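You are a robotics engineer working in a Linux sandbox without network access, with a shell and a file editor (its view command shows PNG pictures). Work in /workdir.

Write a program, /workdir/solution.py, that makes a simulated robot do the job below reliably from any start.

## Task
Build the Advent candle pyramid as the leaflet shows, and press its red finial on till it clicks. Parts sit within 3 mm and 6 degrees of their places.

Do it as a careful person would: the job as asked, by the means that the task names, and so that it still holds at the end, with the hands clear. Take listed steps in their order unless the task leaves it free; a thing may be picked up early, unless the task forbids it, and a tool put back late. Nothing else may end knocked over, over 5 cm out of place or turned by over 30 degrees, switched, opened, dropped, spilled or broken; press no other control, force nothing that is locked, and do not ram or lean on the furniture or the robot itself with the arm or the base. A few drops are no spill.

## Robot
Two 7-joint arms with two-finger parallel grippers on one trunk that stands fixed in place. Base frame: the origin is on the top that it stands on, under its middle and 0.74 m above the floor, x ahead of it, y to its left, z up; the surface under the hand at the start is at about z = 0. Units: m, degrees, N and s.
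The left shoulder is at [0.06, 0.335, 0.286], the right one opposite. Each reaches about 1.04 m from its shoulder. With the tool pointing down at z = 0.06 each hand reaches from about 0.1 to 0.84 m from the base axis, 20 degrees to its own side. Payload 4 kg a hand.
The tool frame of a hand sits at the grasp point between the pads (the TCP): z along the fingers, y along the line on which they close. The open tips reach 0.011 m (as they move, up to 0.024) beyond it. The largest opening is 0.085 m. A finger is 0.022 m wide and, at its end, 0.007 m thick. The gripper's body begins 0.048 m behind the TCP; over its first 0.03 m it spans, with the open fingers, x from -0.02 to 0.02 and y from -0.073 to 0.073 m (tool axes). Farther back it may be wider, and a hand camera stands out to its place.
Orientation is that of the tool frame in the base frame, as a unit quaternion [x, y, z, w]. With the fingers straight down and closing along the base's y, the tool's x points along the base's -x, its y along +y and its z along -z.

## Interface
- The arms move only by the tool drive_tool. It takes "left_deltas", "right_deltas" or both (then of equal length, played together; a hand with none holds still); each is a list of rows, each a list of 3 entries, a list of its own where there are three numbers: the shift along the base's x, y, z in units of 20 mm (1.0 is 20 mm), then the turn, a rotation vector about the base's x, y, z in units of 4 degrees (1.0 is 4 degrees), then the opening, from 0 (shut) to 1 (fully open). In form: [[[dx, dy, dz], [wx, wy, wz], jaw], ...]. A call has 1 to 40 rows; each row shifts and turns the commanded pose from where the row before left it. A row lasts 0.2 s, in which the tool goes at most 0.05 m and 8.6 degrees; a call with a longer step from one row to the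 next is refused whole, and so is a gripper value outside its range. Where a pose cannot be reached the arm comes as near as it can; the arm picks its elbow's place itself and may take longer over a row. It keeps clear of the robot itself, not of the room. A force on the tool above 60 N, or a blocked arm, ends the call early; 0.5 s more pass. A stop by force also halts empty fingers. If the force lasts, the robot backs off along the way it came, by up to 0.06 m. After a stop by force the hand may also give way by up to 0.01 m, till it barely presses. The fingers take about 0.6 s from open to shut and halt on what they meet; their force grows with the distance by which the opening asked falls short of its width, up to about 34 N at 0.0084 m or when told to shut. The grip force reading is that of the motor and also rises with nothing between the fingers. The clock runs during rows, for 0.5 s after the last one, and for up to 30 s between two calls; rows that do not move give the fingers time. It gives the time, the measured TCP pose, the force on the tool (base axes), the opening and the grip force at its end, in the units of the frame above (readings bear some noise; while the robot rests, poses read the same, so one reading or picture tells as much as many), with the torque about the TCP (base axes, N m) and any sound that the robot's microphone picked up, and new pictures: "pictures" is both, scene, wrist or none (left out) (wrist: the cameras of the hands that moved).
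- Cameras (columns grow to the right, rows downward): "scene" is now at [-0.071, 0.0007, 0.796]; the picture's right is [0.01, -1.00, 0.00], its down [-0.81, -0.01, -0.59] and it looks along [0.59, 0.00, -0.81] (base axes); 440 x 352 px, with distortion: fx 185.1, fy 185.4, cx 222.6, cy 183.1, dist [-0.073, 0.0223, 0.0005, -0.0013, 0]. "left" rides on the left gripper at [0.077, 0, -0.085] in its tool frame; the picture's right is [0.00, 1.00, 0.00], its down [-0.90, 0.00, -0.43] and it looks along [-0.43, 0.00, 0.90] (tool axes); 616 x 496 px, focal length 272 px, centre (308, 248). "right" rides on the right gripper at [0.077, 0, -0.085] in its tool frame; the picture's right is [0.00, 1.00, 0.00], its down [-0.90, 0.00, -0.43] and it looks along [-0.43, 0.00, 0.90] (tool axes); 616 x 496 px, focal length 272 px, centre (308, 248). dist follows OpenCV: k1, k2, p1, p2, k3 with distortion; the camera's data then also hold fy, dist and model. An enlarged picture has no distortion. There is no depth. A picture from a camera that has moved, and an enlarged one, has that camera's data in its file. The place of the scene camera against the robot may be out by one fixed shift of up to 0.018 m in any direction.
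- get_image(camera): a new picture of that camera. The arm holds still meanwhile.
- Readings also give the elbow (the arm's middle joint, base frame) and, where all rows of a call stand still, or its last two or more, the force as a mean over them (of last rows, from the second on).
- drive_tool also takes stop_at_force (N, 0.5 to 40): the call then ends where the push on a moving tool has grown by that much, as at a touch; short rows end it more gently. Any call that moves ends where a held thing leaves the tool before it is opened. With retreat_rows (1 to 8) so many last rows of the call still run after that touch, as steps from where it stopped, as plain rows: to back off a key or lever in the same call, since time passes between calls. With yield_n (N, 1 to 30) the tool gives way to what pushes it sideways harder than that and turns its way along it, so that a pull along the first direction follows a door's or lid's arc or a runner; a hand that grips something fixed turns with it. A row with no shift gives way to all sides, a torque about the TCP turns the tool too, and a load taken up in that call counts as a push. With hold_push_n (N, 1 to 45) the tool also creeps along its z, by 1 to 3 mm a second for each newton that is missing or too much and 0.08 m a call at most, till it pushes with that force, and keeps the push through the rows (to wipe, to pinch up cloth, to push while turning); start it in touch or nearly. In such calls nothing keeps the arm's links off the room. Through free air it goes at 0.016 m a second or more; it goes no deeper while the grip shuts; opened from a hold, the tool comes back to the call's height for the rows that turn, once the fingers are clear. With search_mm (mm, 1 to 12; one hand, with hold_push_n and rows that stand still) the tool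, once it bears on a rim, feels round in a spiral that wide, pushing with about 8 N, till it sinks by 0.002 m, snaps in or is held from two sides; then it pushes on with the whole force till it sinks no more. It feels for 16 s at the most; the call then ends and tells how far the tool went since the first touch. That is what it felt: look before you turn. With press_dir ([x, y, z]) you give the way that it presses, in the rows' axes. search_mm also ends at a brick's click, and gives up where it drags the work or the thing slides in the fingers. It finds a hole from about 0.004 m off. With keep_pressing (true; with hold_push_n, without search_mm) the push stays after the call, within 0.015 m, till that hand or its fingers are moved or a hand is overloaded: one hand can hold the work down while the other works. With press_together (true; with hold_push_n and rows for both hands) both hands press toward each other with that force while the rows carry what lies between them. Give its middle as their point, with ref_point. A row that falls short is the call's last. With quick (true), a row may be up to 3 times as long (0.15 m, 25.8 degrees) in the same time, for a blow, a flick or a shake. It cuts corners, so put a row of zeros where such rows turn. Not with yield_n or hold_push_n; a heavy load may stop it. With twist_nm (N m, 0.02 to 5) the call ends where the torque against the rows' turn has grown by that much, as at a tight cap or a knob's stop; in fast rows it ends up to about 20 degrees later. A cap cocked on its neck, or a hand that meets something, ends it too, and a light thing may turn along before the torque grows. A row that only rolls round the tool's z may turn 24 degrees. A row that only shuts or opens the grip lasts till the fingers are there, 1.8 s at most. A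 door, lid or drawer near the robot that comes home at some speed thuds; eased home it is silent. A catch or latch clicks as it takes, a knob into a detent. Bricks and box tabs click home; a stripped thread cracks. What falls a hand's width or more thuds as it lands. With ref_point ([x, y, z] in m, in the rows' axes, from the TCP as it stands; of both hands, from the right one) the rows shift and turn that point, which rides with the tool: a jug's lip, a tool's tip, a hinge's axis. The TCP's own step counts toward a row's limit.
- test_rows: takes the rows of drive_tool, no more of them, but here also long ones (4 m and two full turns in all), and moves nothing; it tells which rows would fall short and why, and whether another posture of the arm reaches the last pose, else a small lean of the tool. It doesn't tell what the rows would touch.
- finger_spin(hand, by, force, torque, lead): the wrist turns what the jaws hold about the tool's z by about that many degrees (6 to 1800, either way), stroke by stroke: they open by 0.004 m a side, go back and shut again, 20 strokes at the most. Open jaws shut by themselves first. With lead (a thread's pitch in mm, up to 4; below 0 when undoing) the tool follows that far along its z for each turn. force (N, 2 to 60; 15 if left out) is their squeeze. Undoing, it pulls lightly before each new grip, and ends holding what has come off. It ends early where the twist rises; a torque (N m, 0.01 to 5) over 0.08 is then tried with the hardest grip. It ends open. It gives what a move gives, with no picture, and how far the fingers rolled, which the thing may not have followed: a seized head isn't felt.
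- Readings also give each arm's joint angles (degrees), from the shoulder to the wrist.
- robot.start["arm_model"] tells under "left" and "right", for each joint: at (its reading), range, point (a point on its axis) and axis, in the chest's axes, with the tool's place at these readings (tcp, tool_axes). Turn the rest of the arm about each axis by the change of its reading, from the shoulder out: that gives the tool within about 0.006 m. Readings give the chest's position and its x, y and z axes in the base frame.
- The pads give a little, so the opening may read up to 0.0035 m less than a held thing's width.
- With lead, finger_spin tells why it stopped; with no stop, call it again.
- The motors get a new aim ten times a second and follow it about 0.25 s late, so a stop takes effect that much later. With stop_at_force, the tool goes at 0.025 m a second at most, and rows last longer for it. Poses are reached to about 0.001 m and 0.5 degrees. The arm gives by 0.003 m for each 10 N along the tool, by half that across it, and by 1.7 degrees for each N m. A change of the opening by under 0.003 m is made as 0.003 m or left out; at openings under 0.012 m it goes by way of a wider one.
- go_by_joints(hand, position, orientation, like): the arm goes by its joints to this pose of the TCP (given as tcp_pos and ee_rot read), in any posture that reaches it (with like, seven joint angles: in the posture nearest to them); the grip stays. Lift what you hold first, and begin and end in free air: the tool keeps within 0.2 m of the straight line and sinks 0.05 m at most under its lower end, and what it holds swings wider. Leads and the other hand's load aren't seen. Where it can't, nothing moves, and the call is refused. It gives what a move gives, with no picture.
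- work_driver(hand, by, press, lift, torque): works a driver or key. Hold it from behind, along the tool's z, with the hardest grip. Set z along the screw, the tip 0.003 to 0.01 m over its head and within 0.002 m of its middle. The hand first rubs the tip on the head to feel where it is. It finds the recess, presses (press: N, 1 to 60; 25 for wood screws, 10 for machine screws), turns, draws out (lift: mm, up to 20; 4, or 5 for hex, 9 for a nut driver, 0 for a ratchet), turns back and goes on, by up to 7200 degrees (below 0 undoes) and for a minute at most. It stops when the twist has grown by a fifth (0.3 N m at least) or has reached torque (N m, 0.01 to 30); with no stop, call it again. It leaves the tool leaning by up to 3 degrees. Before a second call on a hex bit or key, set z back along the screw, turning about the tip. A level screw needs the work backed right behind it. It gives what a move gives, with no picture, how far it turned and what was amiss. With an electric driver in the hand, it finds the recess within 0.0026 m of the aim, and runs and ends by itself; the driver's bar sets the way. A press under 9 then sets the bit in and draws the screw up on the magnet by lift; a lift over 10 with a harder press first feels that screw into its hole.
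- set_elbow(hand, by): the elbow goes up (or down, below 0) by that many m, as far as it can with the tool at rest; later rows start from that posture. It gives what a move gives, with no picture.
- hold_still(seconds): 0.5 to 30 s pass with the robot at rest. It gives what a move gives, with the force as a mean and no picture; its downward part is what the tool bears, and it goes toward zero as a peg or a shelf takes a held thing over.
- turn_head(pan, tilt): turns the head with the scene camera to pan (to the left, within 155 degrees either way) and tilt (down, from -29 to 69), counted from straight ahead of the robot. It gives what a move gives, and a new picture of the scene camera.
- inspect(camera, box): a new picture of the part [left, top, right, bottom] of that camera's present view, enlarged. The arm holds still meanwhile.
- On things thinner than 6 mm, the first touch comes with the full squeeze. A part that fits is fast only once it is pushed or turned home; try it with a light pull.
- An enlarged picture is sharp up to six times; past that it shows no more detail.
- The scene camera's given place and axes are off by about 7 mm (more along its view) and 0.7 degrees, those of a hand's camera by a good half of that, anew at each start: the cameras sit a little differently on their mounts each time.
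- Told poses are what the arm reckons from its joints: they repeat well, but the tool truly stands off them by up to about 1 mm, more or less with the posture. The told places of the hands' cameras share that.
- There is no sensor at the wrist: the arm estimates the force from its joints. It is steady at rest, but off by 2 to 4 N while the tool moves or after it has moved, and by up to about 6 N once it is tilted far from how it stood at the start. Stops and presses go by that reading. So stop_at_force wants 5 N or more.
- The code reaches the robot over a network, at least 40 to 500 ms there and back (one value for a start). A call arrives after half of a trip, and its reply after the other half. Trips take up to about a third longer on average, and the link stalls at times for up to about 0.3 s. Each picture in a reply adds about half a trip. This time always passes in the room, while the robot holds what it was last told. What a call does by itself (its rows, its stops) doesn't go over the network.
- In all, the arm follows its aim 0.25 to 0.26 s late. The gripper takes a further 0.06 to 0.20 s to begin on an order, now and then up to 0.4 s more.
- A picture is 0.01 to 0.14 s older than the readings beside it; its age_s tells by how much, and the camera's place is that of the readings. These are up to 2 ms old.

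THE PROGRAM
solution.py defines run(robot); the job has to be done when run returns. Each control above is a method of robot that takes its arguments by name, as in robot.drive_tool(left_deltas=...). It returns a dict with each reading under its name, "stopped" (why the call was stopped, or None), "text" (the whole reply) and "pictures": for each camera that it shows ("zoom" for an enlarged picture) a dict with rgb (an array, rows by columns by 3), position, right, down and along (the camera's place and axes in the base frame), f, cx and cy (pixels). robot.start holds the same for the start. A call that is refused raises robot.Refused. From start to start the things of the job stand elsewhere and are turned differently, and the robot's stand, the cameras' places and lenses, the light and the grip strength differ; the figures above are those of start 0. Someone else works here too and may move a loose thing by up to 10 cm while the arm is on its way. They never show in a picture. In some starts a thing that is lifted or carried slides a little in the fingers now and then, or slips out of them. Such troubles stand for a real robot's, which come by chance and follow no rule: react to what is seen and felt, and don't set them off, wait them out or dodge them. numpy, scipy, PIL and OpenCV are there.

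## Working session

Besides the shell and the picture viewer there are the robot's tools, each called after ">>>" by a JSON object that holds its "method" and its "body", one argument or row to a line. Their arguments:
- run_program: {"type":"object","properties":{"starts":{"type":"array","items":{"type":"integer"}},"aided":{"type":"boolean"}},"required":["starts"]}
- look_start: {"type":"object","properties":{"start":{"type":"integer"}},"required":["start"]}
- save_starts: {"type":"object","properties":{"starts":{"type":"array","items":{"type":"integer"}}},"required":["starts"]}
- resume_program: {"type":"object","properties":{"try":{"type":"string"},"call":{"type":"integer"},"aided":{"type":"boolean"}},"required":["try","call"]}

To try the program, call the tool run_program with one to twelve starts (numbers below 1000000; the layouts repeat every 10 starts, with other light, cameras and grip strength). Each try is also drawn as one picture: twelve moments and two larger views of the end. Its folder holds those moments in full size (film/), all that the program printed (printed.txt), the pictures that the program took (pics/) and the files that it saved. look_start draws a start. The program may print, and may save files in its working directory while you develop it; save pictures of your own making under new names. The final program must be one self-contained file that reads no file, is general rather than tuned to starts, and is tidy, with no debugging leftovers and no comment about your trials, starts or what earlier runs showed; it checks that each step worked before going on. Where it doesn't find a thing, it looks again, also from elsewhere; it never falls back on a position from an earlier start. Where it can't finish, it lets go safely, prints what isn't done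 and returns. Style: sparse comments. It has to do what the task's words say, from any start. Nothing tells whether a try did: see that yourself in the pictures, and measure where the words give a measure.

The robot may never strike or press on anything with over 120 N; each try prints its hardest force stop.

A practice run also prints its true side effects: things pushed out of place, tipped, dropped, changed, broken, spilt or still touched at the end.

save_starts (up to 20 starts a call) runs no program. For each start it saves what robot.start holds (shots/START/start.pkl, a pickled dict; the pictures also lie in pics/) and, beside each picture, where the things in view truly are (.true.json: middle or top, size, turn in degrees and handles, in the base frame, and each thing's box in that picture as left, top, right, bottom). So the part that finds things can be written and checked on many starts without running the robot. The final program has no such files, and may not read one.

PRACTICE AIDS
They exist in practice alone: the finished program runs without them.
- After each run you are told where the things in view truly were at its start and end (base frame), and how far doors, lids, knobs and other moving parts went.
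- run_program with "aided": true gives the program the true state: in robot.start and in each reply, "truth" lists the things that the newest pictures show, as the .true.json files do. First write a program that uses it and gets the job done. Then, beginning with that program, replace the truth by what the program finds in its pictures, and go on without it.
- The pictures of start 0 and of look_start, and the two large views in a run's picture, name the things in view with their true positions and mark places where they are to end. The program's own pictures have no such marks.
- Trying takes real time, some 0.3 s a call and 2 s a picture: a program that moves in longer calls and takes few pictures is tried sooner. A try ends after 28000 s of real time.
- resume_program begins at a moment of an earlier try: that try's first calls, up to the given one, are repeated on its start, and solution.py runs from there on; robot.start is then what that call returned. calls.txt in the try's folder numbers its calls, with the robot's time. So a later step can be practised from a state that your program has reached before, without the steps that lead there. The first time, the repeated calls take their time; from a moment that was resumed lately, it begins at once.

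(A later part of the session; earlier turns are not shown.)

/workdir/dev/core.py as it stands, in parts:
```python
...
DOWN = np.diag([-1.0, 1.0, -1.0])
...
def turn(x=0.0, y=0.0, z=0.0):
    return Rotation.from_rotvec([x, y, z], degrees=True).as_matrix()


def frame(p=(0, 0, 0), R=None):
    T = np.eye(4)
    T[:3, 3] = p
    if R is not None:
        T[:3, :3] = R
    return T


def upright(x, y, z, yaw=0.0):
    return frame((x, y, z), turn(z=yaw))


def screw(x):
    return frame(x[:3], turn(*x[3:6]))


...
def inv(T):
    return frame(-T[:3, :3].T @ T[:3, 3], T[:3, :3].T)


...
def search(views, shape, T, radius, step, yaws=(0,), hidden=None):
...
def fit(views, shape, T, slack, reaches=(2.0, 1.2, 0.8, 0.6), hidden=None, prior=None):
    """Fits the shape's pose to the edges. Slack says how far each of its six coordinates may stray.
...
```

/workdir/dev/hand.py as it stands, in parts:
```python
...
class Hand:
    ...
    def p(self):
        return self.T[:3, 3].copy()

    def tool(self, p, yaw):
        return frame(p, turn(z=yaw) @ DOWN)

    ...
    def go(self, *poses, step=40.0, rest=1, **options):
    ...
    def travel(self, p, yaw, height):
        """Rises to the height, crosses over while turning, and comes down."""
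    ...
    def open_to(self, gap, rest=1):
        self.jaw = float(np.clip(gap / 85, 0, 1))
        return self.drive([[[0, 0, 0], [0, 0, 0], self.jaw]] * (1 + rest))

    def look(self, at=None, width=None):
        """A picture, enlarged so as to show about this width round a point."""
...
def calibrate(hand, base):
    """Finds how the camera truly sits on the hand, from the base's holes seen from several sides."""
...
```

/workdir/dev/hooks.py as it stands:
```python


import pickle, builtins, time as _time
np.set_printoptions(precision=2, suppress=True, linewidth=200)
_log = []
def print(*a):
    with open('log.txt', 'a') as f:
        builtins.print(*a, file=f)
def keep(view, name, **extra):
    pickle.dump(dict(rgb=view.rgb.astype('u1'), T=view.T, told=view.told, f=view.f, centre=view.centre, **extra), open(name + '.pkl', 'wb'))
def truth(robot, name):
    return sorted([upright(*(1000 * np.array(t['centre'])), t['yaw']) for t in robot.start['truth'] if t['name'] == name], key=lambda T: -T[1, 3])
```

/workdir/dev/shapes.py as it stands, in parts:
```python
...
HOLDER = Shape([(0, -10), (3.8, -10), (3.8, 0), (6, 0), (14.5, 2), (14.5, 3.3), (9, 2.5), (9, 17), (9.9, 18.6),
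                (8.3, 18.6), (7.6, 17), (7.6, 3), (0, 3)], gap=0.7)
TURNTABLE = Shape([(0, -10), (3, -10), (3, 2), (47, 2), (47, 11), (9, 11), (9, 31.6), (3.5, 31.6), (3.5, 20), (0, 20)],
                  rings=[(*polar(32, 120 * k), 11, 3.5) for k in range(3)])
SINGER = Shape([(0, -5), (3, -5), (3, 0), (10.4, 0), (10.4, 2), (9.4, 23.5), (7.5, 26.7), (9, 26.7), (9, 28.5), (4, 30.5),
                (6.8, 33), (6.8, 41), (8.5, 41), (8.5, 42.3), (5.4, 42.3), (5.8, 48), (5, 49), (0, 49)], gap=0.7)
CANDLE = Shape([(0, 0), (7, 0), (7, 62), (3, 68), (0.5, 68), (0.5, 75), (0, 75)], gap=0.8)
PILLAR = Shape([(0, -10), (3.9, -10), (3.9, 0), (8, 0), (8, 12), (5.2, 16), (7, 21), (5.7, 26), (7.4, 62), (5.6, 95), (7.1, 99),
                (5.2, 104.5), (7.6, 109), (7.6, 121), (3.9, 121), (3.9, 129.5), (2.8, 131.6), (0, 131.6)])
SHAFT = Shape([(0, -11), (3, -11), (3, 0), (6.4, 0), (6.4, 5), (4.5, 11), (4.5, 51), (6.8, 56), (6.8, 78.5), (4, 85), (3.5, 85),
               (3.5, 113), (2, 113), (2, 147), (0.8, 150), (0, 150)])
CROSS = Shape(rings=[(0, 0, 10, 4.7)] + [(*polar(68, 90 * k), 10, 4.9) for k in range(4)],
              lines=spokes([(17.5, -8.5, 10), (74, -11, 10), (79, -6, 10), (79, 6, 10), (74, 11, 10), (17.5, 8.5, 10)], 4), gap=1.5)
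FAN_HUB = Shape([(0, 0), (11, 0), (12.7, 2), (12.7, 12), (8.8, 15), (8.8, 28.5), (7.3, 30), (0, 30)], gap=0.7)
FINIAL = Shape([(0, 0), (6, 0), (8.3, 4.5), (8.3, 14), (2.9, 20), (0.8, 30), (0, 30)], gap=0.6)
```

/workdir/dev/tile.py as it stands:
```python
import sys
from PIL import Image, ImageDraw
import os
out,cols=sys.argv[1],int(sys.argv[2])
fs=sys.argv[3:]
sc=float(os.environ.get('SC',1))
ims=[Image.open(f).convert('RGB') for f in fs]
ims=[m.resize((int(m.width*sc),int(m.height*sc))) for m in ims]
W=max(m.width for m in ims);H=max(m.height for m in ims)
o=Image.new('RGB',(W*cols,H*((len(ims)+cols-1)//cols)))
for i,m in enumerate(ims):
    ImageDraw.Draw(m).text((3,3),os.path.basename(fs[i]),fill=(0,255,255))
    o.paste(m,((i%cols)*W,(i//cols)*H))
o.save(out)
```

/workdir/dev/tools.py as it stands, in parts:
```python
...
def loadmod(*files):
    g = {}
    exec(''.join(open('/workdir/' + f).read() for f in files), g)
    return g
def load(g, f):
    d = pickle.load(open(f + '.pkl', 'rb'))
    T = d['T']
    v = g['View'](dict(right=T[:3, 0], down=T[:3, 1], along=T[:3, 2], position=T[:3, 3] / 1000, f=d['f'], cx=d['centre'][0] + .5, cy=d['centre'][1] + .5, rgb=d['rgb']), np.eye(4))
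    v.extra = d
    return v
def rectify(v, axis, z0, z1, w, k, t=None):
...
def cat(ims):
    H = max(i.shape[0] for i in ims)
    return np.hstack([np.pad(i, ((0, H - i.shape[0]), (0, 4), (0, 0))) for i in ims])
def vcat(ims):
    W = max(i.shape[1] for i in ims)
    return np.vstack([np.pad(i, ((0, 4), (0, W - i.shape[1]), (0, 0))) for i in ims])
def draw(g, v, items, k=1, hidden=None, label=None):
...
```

View /workdir/v/a.png

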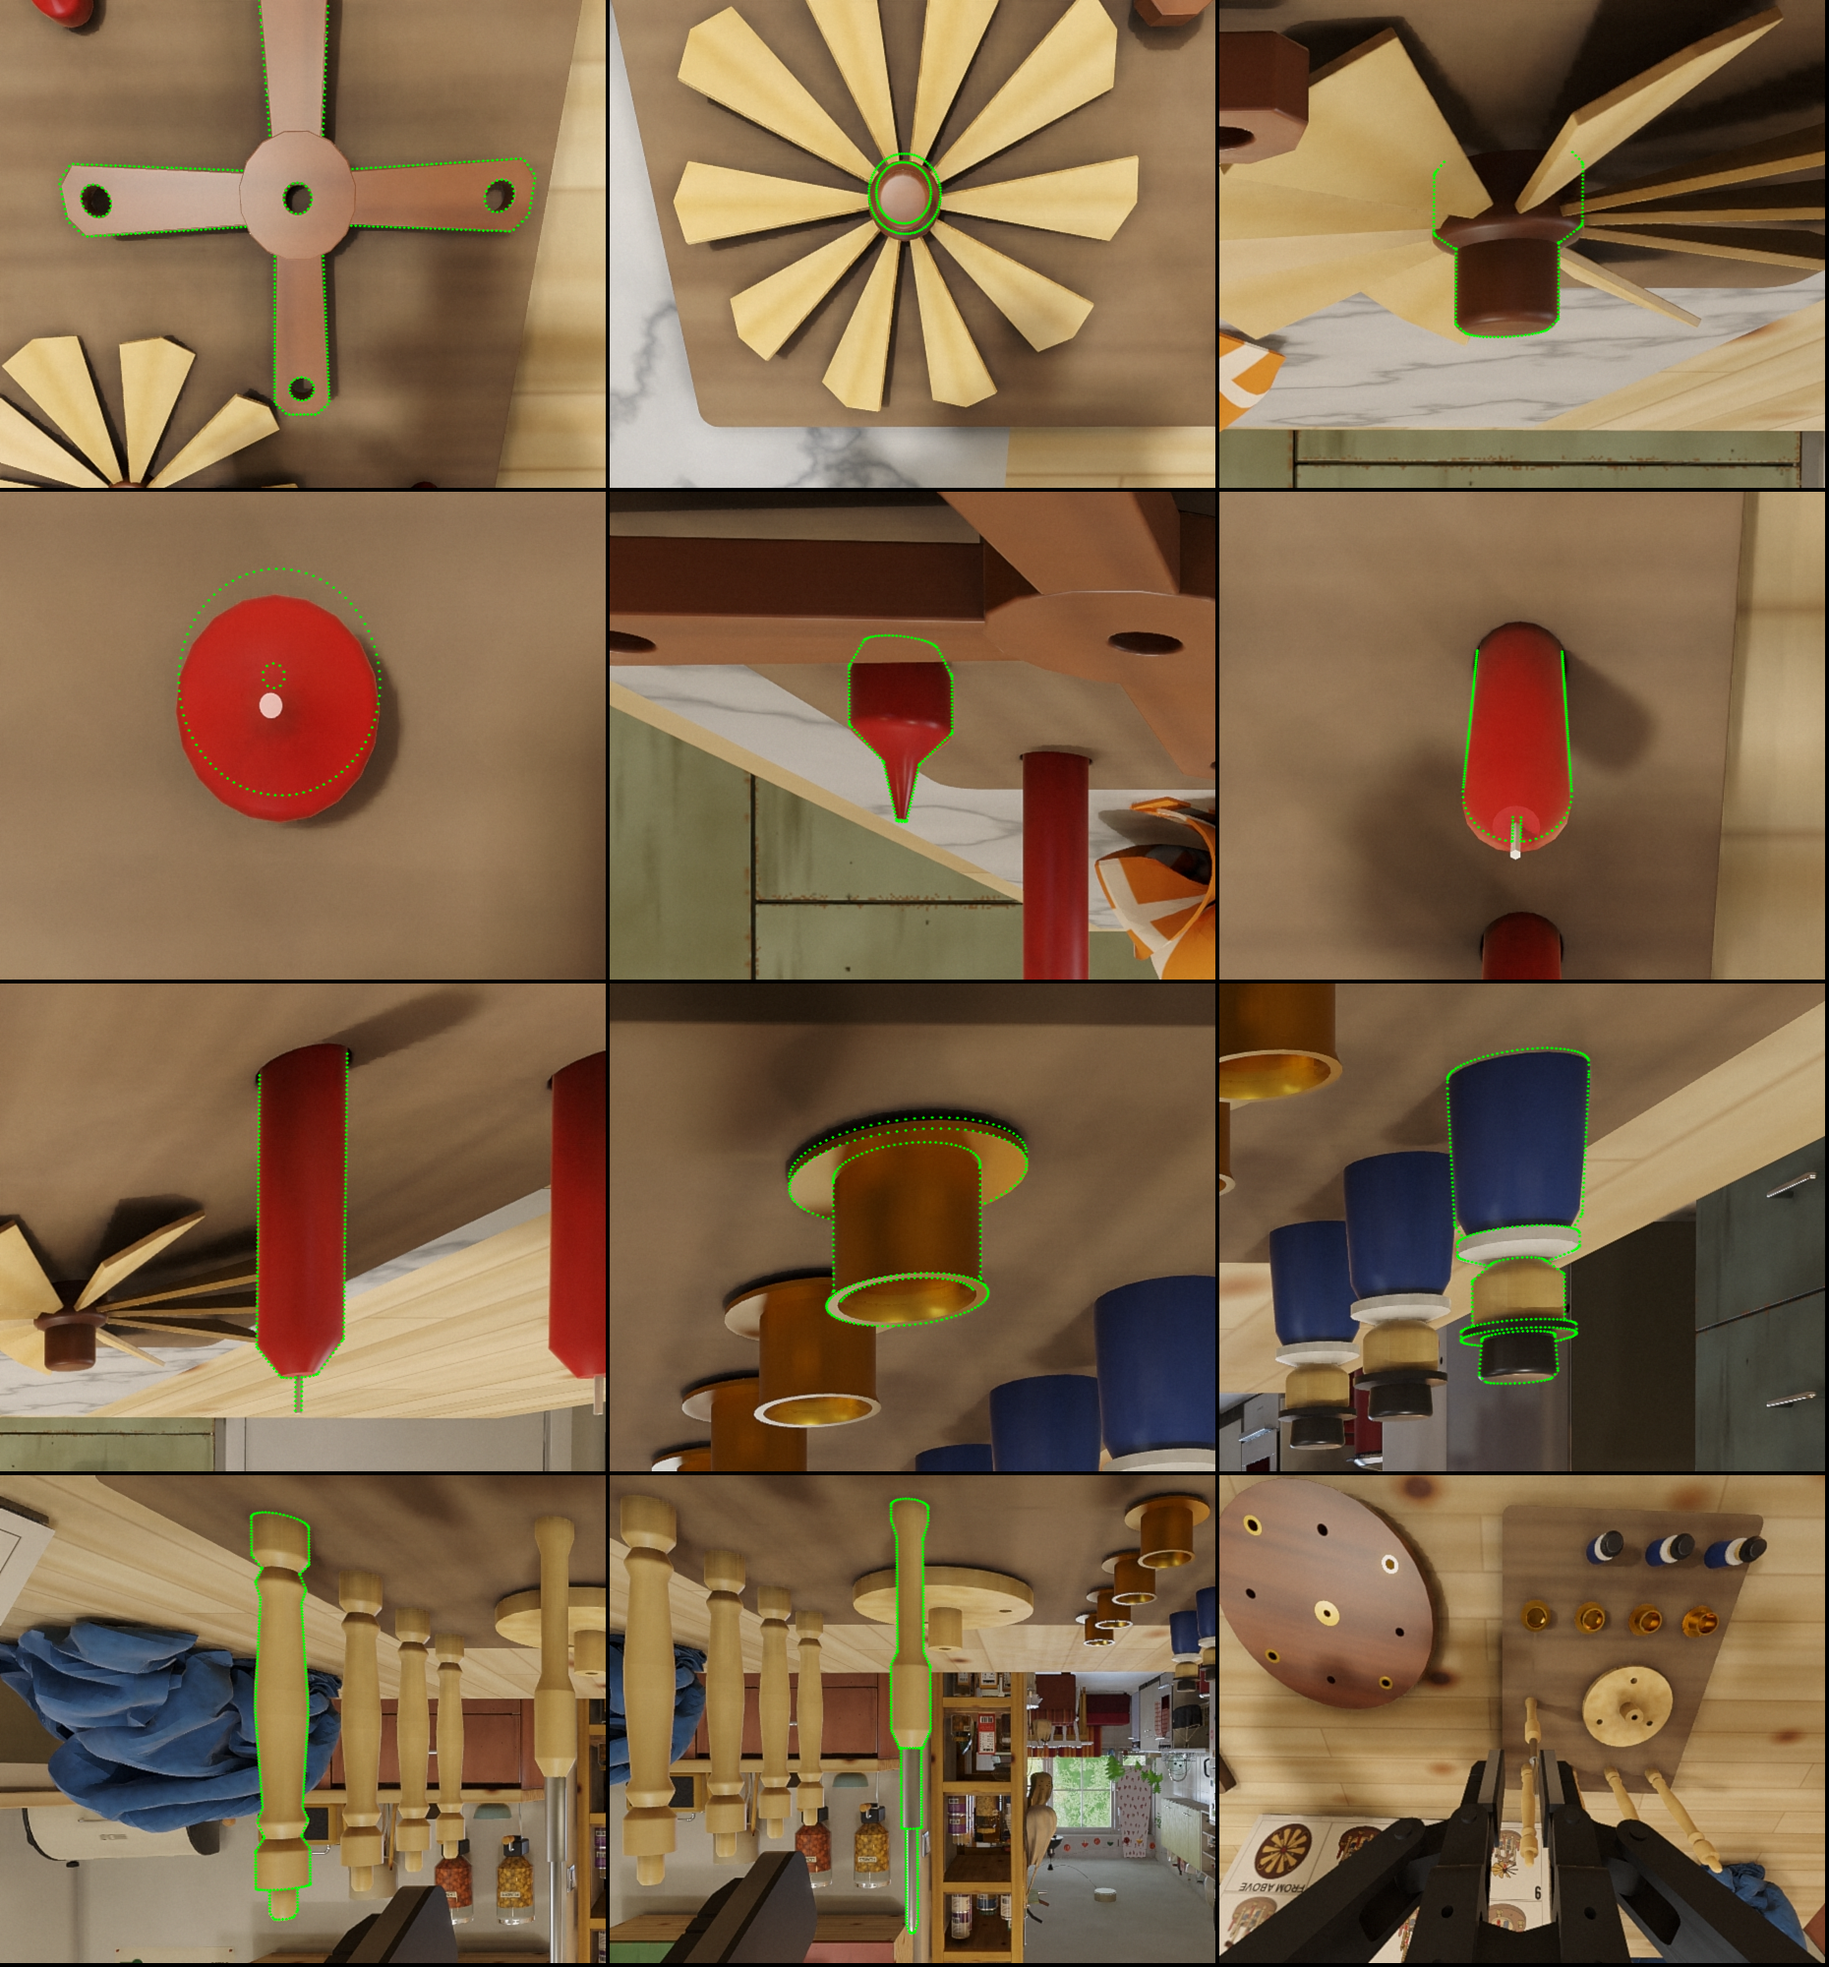

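```bash
cd /workdir
cat dev/core.py dev/hand.py dev/shapes.py dev/hooks.py - > solution.py <<'EOF'

def cam_pose(c, R):
    return frame(np.array(c) - R @ [77, 0, -85], R)

def run(robot):
    L, R = Hand(robot, 'left'), Hand(robot, 'right')
    L.mount = screw([2.73, 1.14, -0.07, 0.177, -0.27, 0.235]); R.mount = screw([0.63, -0.39, 1.77, -0.39, -0.31, -0.325])
    hid = lambda X, v: X[:, 2] < 14.5
    def trial(H, O, name, shape, p, tip, gap, yaw, top, low):
        T = upright(*p)
        H.jaw = gap / 85
        H.travel([p[0], p[1], top + 70], yaw, 230)
        v = H.look(np.array(p) + [0, 0, top / 2], max(60, top * 0.8) if shape is not CROSS else 170)
        T, s = search([v], shape, T, 5, 1, hidden=hid)
        T, q = fit([v], shape, T, (3, 3, 0, 0, 0, 3 * (shape is CROSS)), hidden=hid)
        keep(v, name + '_pre', pose=T)
        G = H.tool(T[:3, 3] + [0, 0, tip + 24], yaw)
        H.go(frame((0, 0, 20)) @ G); H.go(G, step=8, stop_at_force=10)
        e = H.p - G[:3, 3]
        H.open_to(0, 2)
        at = H.T.copy(); held = inv(at) @ T
        print(name, round(s, 2), round(q, 2), T[:3, 3], 'err', e, 'gap', H.gap, 'F', H.force, H.reply[H.name + '_grip_force'])
        keep(H.look(T[:3, 3] + [0, 0, tip / 2], 70 if shape not in (CROSS, FAN_HUB, TURNTABLE) else 160), name + '_grip', pose=T, tool=H.T)
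        H.go(frame((0, 0, 6)) @ at, step=2); print('  lift F', H.force, H.gap)
        H.go(frame((0, 0, 25)) @ at, step=8)
        spot = np.array([500, 110 * H.side, 150 - low])
        H.travel(spot + [0, 0, tip + 24], 180 * H.side + (45 if shape is CROSS else 0), 195 + tip + 24 - low)
        P = H.T @ held
        keep(H.look(P[:3, 3] + [0, 0, tip / 2], 70 if shape not in (CROSS, FAN_HUB, TURNTABLE) else 160), name + '_held', pose=P, tool=H.T)
        keep(O.look(P[:3, 3] + [0, 0, 8 + low], 45 if shape not in (CROSS,) else 100), name + '_side', pose=P, tool=H.T)
        H.travel(at[:3, 3] + [0, 0, 16], yaw, 195 + tip + 24 - low)
        st = H.go(frame((0, 0, -2)) @ at, step=2, stop_at_force=6, rest=0)
        print('  back', st, H.p - at[:3, 3], H.force, H.gap)
        H.open_to(gap)
        H.go(frame((0, 0, 100)) @ at, step=20)
    R.travel([450, -450, 330], -180, 0)
    L.travel([480, 150, 300], 270, 300)
    Q = turn(x=-68) @ turn(z=270) @ DOWN
    L.go(cam_pose([500, 120, 200], Q), cam_pose([500, 120, 125], Q))
    trial(R, L, 'holder', HOLDER, (542, -284, 15), 5, 36, -180, 19, -10)
    trial(R, L, 'turn', TURNTABLE, (450, -333, 15), 14, 36, -180, 32, -10)
    trial(R, L, 'singer', SINGER, (597, -285, 15), 20, 36, -180, 49, -5)
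    trial(R, L, 'pillar', PILLAR, (363, -227, 15), 95, 30, -180, 132, -10)
    trial(R, L, 'shaft', SHAFT, (453, -229, 15), 87, 30, -180, 150, -11)
    R.travel([450, -450, 330], -180, 0)
    L.go(cam_pose([500, 120, 250], Q), L.tool([480, 200, 300], 270))
    L.travel([450, 400, 300], 180, 0)
    R.travel([480, -150, 300], -270, 300)
    Q = turn(x=68) @ turn(z=90) @ DOWN
    R.go(cam_pose([500, -120, 200], Q), cam_pose([500, -120, 125], Q))
    trial(L, R, 'candle', CANDLE, (405, 210, 4), 35, 30, 180, 75, 0)
    trial(L, R, 'finial', FINIAL, (595, 339, 15), 2.5, 32, 180, 30, 0)
    trial(L, R, 'fan', FAN_HUB, (408, 349, 15), 17, 32, 180, 30, 0)
    trial(L, R, 'cross', CROSS, (535, 268, 25.3), 0, 60, 225, 10, 0)
EOF
```

```text
(no output)
```

>>> {"method": "run_program", "body": {
  "starts": [0],
  "aided": true
}}

```text
start 0: the program ran to its end; ended at 329 s after 146 calls; force stops 0; side effects: none; picture: runs/012_start0/film.png
truly, at the start (base frame, m): pyramid base middle [0.544, -0.033, 0.01], turned 76.0 degrees; pyramid turntable middle [0.45, -0.333, 0.026], turned 89.0 degrees; carol singer middle [0.594, -0.389, 0.037], turned 89.0 degrees; carol singer middle [0.595, -0.337, 0.037], turned 89.0 degrees; carol singer middle [0.597, -0.285, 0.037], turned 89.0 degrees; turned pillar middle [0.359, -0.383, 0.076], turned 89.0 degrees; brass candle holder middle [0.539, -0.388, 0.02], turned 89.0 degrees; turned pillar middle [0.36, -0.331, 0.076], turned 89.0 degrees; brass candle holder middle [0.54, -0.336, 0.02], turned 89.0 degrees; turned pillar middle [0.362, -0.279, 0.076], turned 89.0 degrees; brass candle holder middle [0.542, -0.284, 0.02], turned 89.0 degrees; turned pillar middle [0.363, -0.227, 0.076], turned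 89.0 degrees; brass candle holder middle [0.543, -0.232, 0.02], turned 89.0 degrees; pyramid shaft middle [0.453, -0.229, 0.085], turned 89.0 degrees; red pyramid candle middle [0.35, 0.21, 0.038], turned 90.0 degrees; red pyramid candle middle [0.405, 0.21, 0.038], turned 90.0 degrees
truly, at the end (base frame, m): pyramid base middle [0.544, -0.033, 0.01], turned 76.0 degrees; pyramid turntable middle [0.451, -0.334, 0.026], turned 85.0 degrees; carol singer middle [0.594, -0.389, 0.037], turned 89.0 degrees; carol singer middle [0.595, -0.337, 0.037], turned 89.0 degrees; carol singer middle [0.597, -0.285, 0.037], turned 78.0 degrees; turned pillar middle [0.359, -0.383, 0.076], turned 89.0 degrees; brass candle holder middle [0.539, -0.388, 0.02], turned 89.0 degrees; turned pillar middle [0.36, -0.331, 0.076], turned 89.0 degrees; brass candle holder middle [0.54, -0.336, 0.02], turned 89.0 degrees; turned pillar middle [0.362, -0.279, 0.076], turned 89.0 degrees; turned pillar middle [0.363, -0.227, 0.076], turned 89.0 degrees; brass candle holder middle [0.543, -0.232, 0.02], turned 89.0 degrees; pyramid shaft middle [0.453, -0.23, 0.085], turned 89.0 degrees; red pyramid candle middle [0.356, 0.213, 0.038], turned 93.0 degrees; red pyramid candle middle [0.411, 0.215, 0.038], turned 93.0 degrees; red pyramid candle middle [0.531, 0.426, 0.038], turned 93.0 degrees
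```

```bash
cd /workdir; cat runs/012_start0/log.txt
```

```text
holder 0.65 0.71 [ 541.76 -283.47   15.  ] err [-0.26 -0.53  0.7 ] gap 20.7 F [0.6 0.  1.8] 33.5
  lift F [-0.2 -0.2  0.5] 20.7
  back None [ 0.6  0.1 -0.3] [-0.4 -0.9  6.3] 20.7
turn 0.3 0.62 [ 450.59 -333.24   15.  ] err [ 0.31 -0.16 -0.  ] gap 17.9 F [ 0.  -0.4  1.8] 34.2
  lift F [ 0.2 -0.2  0. ] 17.9
  back stopped in row 9 (right hand): the force on the tool changed by as much as was asked; the commanded pose now lies on the row's line, as far along as the tool got [ 0.4 -0.2 -0.1] [ 0.1 -0.7  2.4] 17.9
singer 0.73 0.84 [ 596.87 -285.05   15.  ] err [-0.17  0.15  0.1 ] gap 18.9 F [ 0.8 -0.5  1.7] 33.6
  lift F [ 1.2 -0.6  0.9] 18.9
  back stopped in row 9 (right hand): the force on the tool changed by as much as was asked; the commanded pose now lies on the row's line, as far along as the tool got [ 0.4 -0.6  0.9] [1.2 0.1 2.4] 17.9
pillar 0.63 0.46 [ 363.82 -226.81   15.  ] err [-0.32  0.51 -0.1 ] gap 15.6 F [1.  0.  2.7] 34.1
  lift F [0.4 0.2 1.2] 15.6
  back None [ 1.   0.4 -0.2] [ 0.2 -1.5  7.1] 15.6
shaft 0.61 0.8 [ 453.52 -229.51   15.  ] err [ 0.28 -0.09 -0.9 ] gap 7.1000000000000005 F [1.1 0.5 2.1] 33.2
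  lift F [ 0.1 -0.7  1. ] 7.1000000000000005
  back stopped in row 9 (right hand): the force on the tool changed by as much as was asked; the commanded pose now lies on the row's line, as far along as the tool got [ 0.  -0.3  0. ] [ 0.2 -0.4  2.2] 7.1000000000000005
candle 0.87 0.98 [404.69 210.01   4.  ] err [ 0.41  0.29 -0.1 ] gap 14.0 F [0.5 0.1 1.7] 33.7
  lift F [-0.6  0.5  1.8] 14.0
  back stopped in row 9 (left hand): the force on the tool changed by as much as was asked; the commanded pose now lies on the row's line, as far along as the tool got [ 0.  -0.5  0. ] [-0.9 -0.9  1.2] 14.0
finial 0.65 0.87 [594.67 339.64  15.  ] err [-0.27  0.56  0.2 ] gap 16.8 F [-1.8  0.2  1.2] 33.7
  lift F [0.4 0.3 0.4] 16.8
  back stopped in row 23 (left hand): the force on the tool changed by as much as was asked; the commanded pose now lies on the row's line, as far along as the tool got [ 0.6 -9.4 -1.7] [-0.6  0.2  1.1] 0.0
fan -0.23 0.13 [407.98 353.84  15.  ] err [-1.08  0.36 -0.3 ] gap 17.9 F [-2.   2.4  1.3] 33.9
  lift F [-0.5  1.3 -0.3] 17.9
  back stopped in row 9 (left hand): the force on the tool changed by as much as was asked; the commanded pose now lies on the row's line, as far along as the tool got [ 0.2 -0.2  0.1] [ 1.6 -0.9  1.6] 17.9
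cross 0.11 0.12 [539.8 271.1  25.3] err [-0.3  0.4  2.9] gap 42.1 F [-4.4 -0.2 16.3] 32.1
  lift F [-1.7 -0.3  6.9] 41.6
  back None [-0.1  0.1  0. ] [-2.5  0.3  4.5] 41.6
```

```bash
cd /workdir/runs/012_start0; python3 -c "
import sys; sys.path.insert(0,'/workdir/dev')
from tools import *
g=loadmod('dev/core.py','dev/hand.py','dev/shapes.py'); L=lambda f: load(g,f); globals().update(g)
ims=[]
for n in 'holder turn singer pillar shaft candle finial fan'.split():
    v=L(n+'_side'); P=v.extra['pose']; print(n,P[:3,3],v.extra['tool'][:3,3])
    z=int(round(P[2,3])); lo=-14 if n in ('holder','turn','singer','pillar','shaft') else -6
    ims.append(rectify(v,P[:2,3],z+lo,z+lo+36,18,12))
cv2.imwrite('../../v/a.png',vcat([cat(ims[:4]),cat(ims[4:])]))
"; sed -n '100,146p' calls.txt | tr '\n' ';' | cut -c1-1500
```

```text
holder [ 500.16 -109.67  159.4 ] [ 499.9 -110.2  189. ]
turn [ 500.22 -109.59  160.2 ] [ 500.2 -109.7  198.2]
singer [ 499.2  -110.41  154.9 ] [ 499.4 -110.   199.3]
pillar [ 500.38 -110.81  158.9 ] [ 500.4 -110.3  278.1]
shaft [ 499.52 -110.11  161.4 ] [ 499.9 -110.2  271.8]
candle [499.39 109.51 149.5 ] [500.  109.8 208.7]
finial [500.16 108.89 149.3 ] [500.  109.4 176.3]
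fan [500.78 109.16 149.8 ] [499.9 110.  190.9]
100 216.4 s inspect;101 218.0 s drive_tool;102 220.0 s drive_tool;103 221.9 s drive_tool;104 222.4 s inspect;105 224.7 s drive_tool;106 226.4 s drive_tool;107 230.1 s drive_tool;108 230.5 s inspect;109 231.3 s inspect;110 233.1 s drive_tool;111 242.1 s drive_tool;112 251.0 s drive_tool;113 259.9 s drive_tool;114 265.5 s drive_tool;115 267.2 s drive_tool;116 269.6 s drive_tool;117 273.3 s drive_tool;118 273.8 s inspect;119 275.4 s drive_tool;120 277.3 s drive_tool;121 279.1 s drive_tool;122 279.6 s inspect;123 281.7 s drive_tool;124 283.6 s drive_tool;125 287.3 s drive_tool;126 287.8 s inspect;127 288.4 s inspect;128 292.6 s drive_tool;129 295.6 s drive_tool;130 297.3 s drive_tool;131 299.6 s drive_tool;132 303.1 s drive_tool;133 303.6 s inspect;134 305.2 s drive_tool;135 307.1 s drive_tool;136 309.4 s drive_tool;137 309.8 s inspect;138 311.8 s drive_tool;139 313.8 s drive_tool;140 317.2 s drive_tool;141 317.6 s inspect;142 318.2 s inspect;143 321.9 s drive_tool;144 324.6 s drive_tool;145 326.7 s drive_tool;146 329.2 s drive_tool;
```

View /workdir/v/a.png

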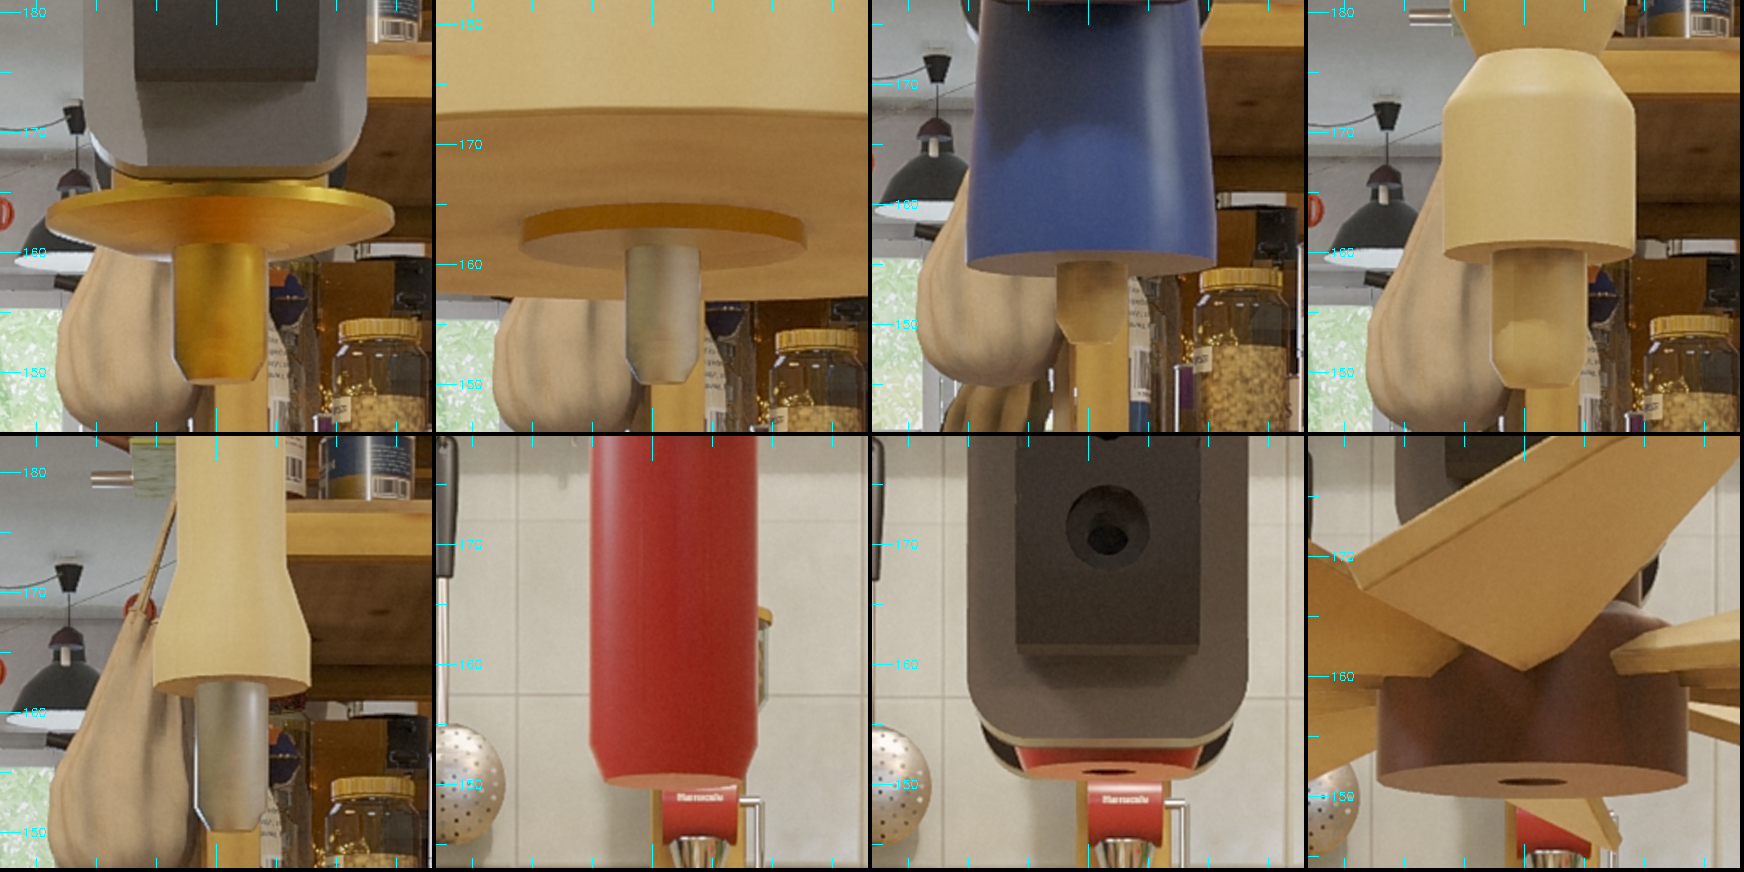

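```bash
cd /workdir/runs/012_start0; ls film; python3 -c "
import sys; sys.path.insert(0,'/workdir/dev')
from tools import *
g=loadmod('dev/core.py','dev/hand.py','dev/shapes.py'); L=lambda f: load(g,f); globals().update(g)
ims=[]
for n,sh in zip('holder turn singer pillar shaft candle finial fan cross'.split(),(HOLDER,TURNTABLE,SINGER,PILLAR,SHAFT,CANDLE,FINIAL,FAN_HUB,CROSS)):
    v=L(n+'_held'); P=v.extra['pose']
    ims.append(draw(g,v,[(sh,P)],k=0.75))
f=cv2.imread('film.png')[600:]
ims+= [cv2.resize(x,(462,372)) for x in (f[:,70:570],f[:,711:1208])]
v=L('fan_pre'); ims.append(draw(g,v,[],k=.75))
cv2.imwrite('../../v/a.png',vcat([cat(ims[i:i+4]) for i in (0,4,8)]))
"
```

```text
00_0s.png
01_23s.png
02_45s.png
03_71s.png
04_90s.png
05_111s.png
06_133s.png
07_158s.png
08_191s.png
09_242s.png
10_288s.png
11_329s.png
```

View /workdir/v/a.png

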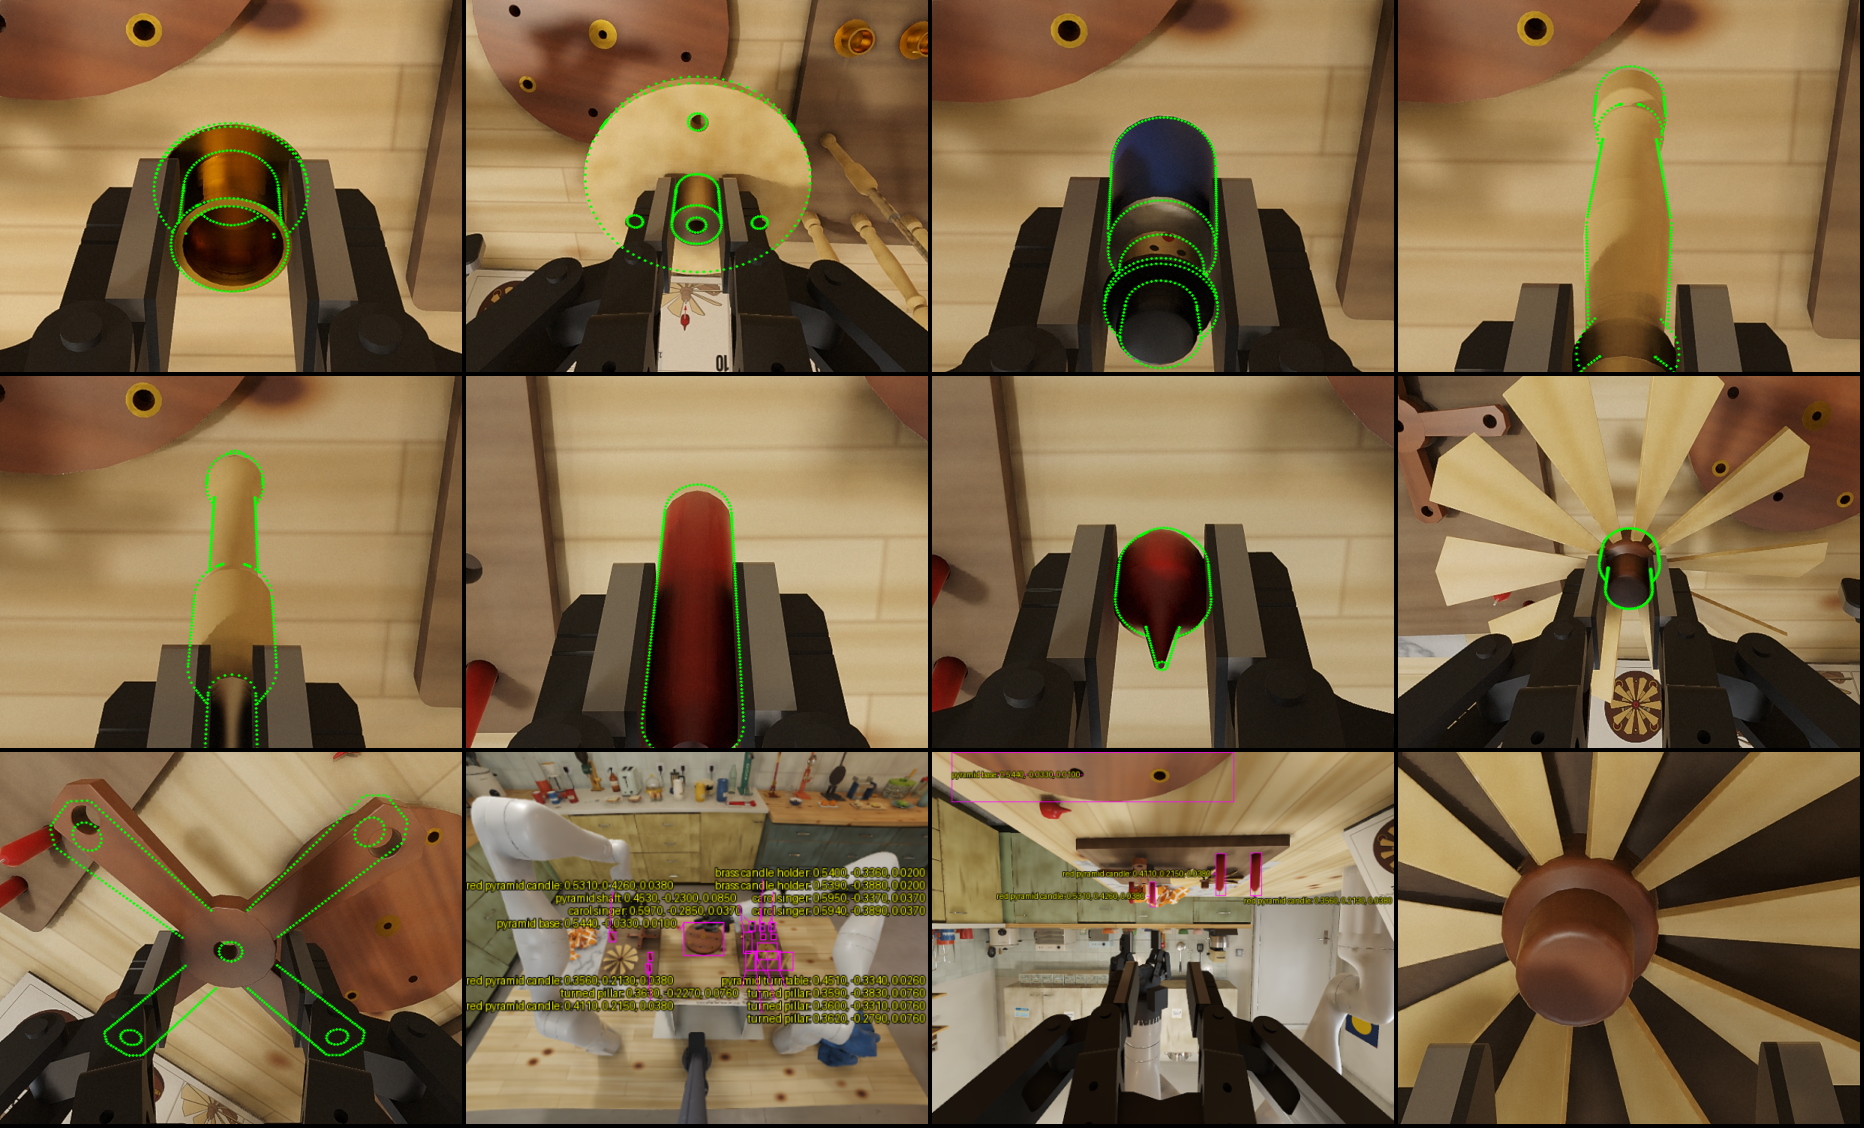

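```bash
cd /workdir
cat dev/core.py dev/hand.py dev/shapes.py dev/hooks.py - > solution.py <<'EOF'

def cam_pose(c, R):
    return frame(np.array(c) - R @ [77, 0, -85], R)

def run(robot):
    L, R = Hand(robot, 'left'), Hand(robot, 'right')
    base = truth(robot, 'pyramid base')[0]; base[2, 3] = 20
    for H, O in ((L, R), (R, L)):
        s = H.side
        O.travel([440, -s * 400, 300], -s * 90, 0)
        H.travel([500, s * 170, 300], s * 20, 300)
        views = [H.look(), H.look([490, s * 300, 0], 480)]
        calibrate(H, base)
        H.travel([490, s * 400, 300], s * 180, 300)
        views += [H.look(), H.look([490, s * 300, 0], 480)]
        for i, v in enumerate(views):
            v.T = v.told @ H.mount
            keep(v, f'sv_{H.name}{i}')
    R.travel([420, -20, 280], -180, 0)
    Q = turn(y=45) @ turn(z=180) @ DOWN
    R.go(cam_pose([400, 0, 250], Q))
    keep(R.look(), 'leaf')
    keep(R.look([178, 115, 150], 75), 'leaf4'); keep(R.look([243, 40, 40], 70), 'leaf11'); keep(R.look([243, 120, 40], 85), 'leaf12')
EOF
```

```text
(no output)
```

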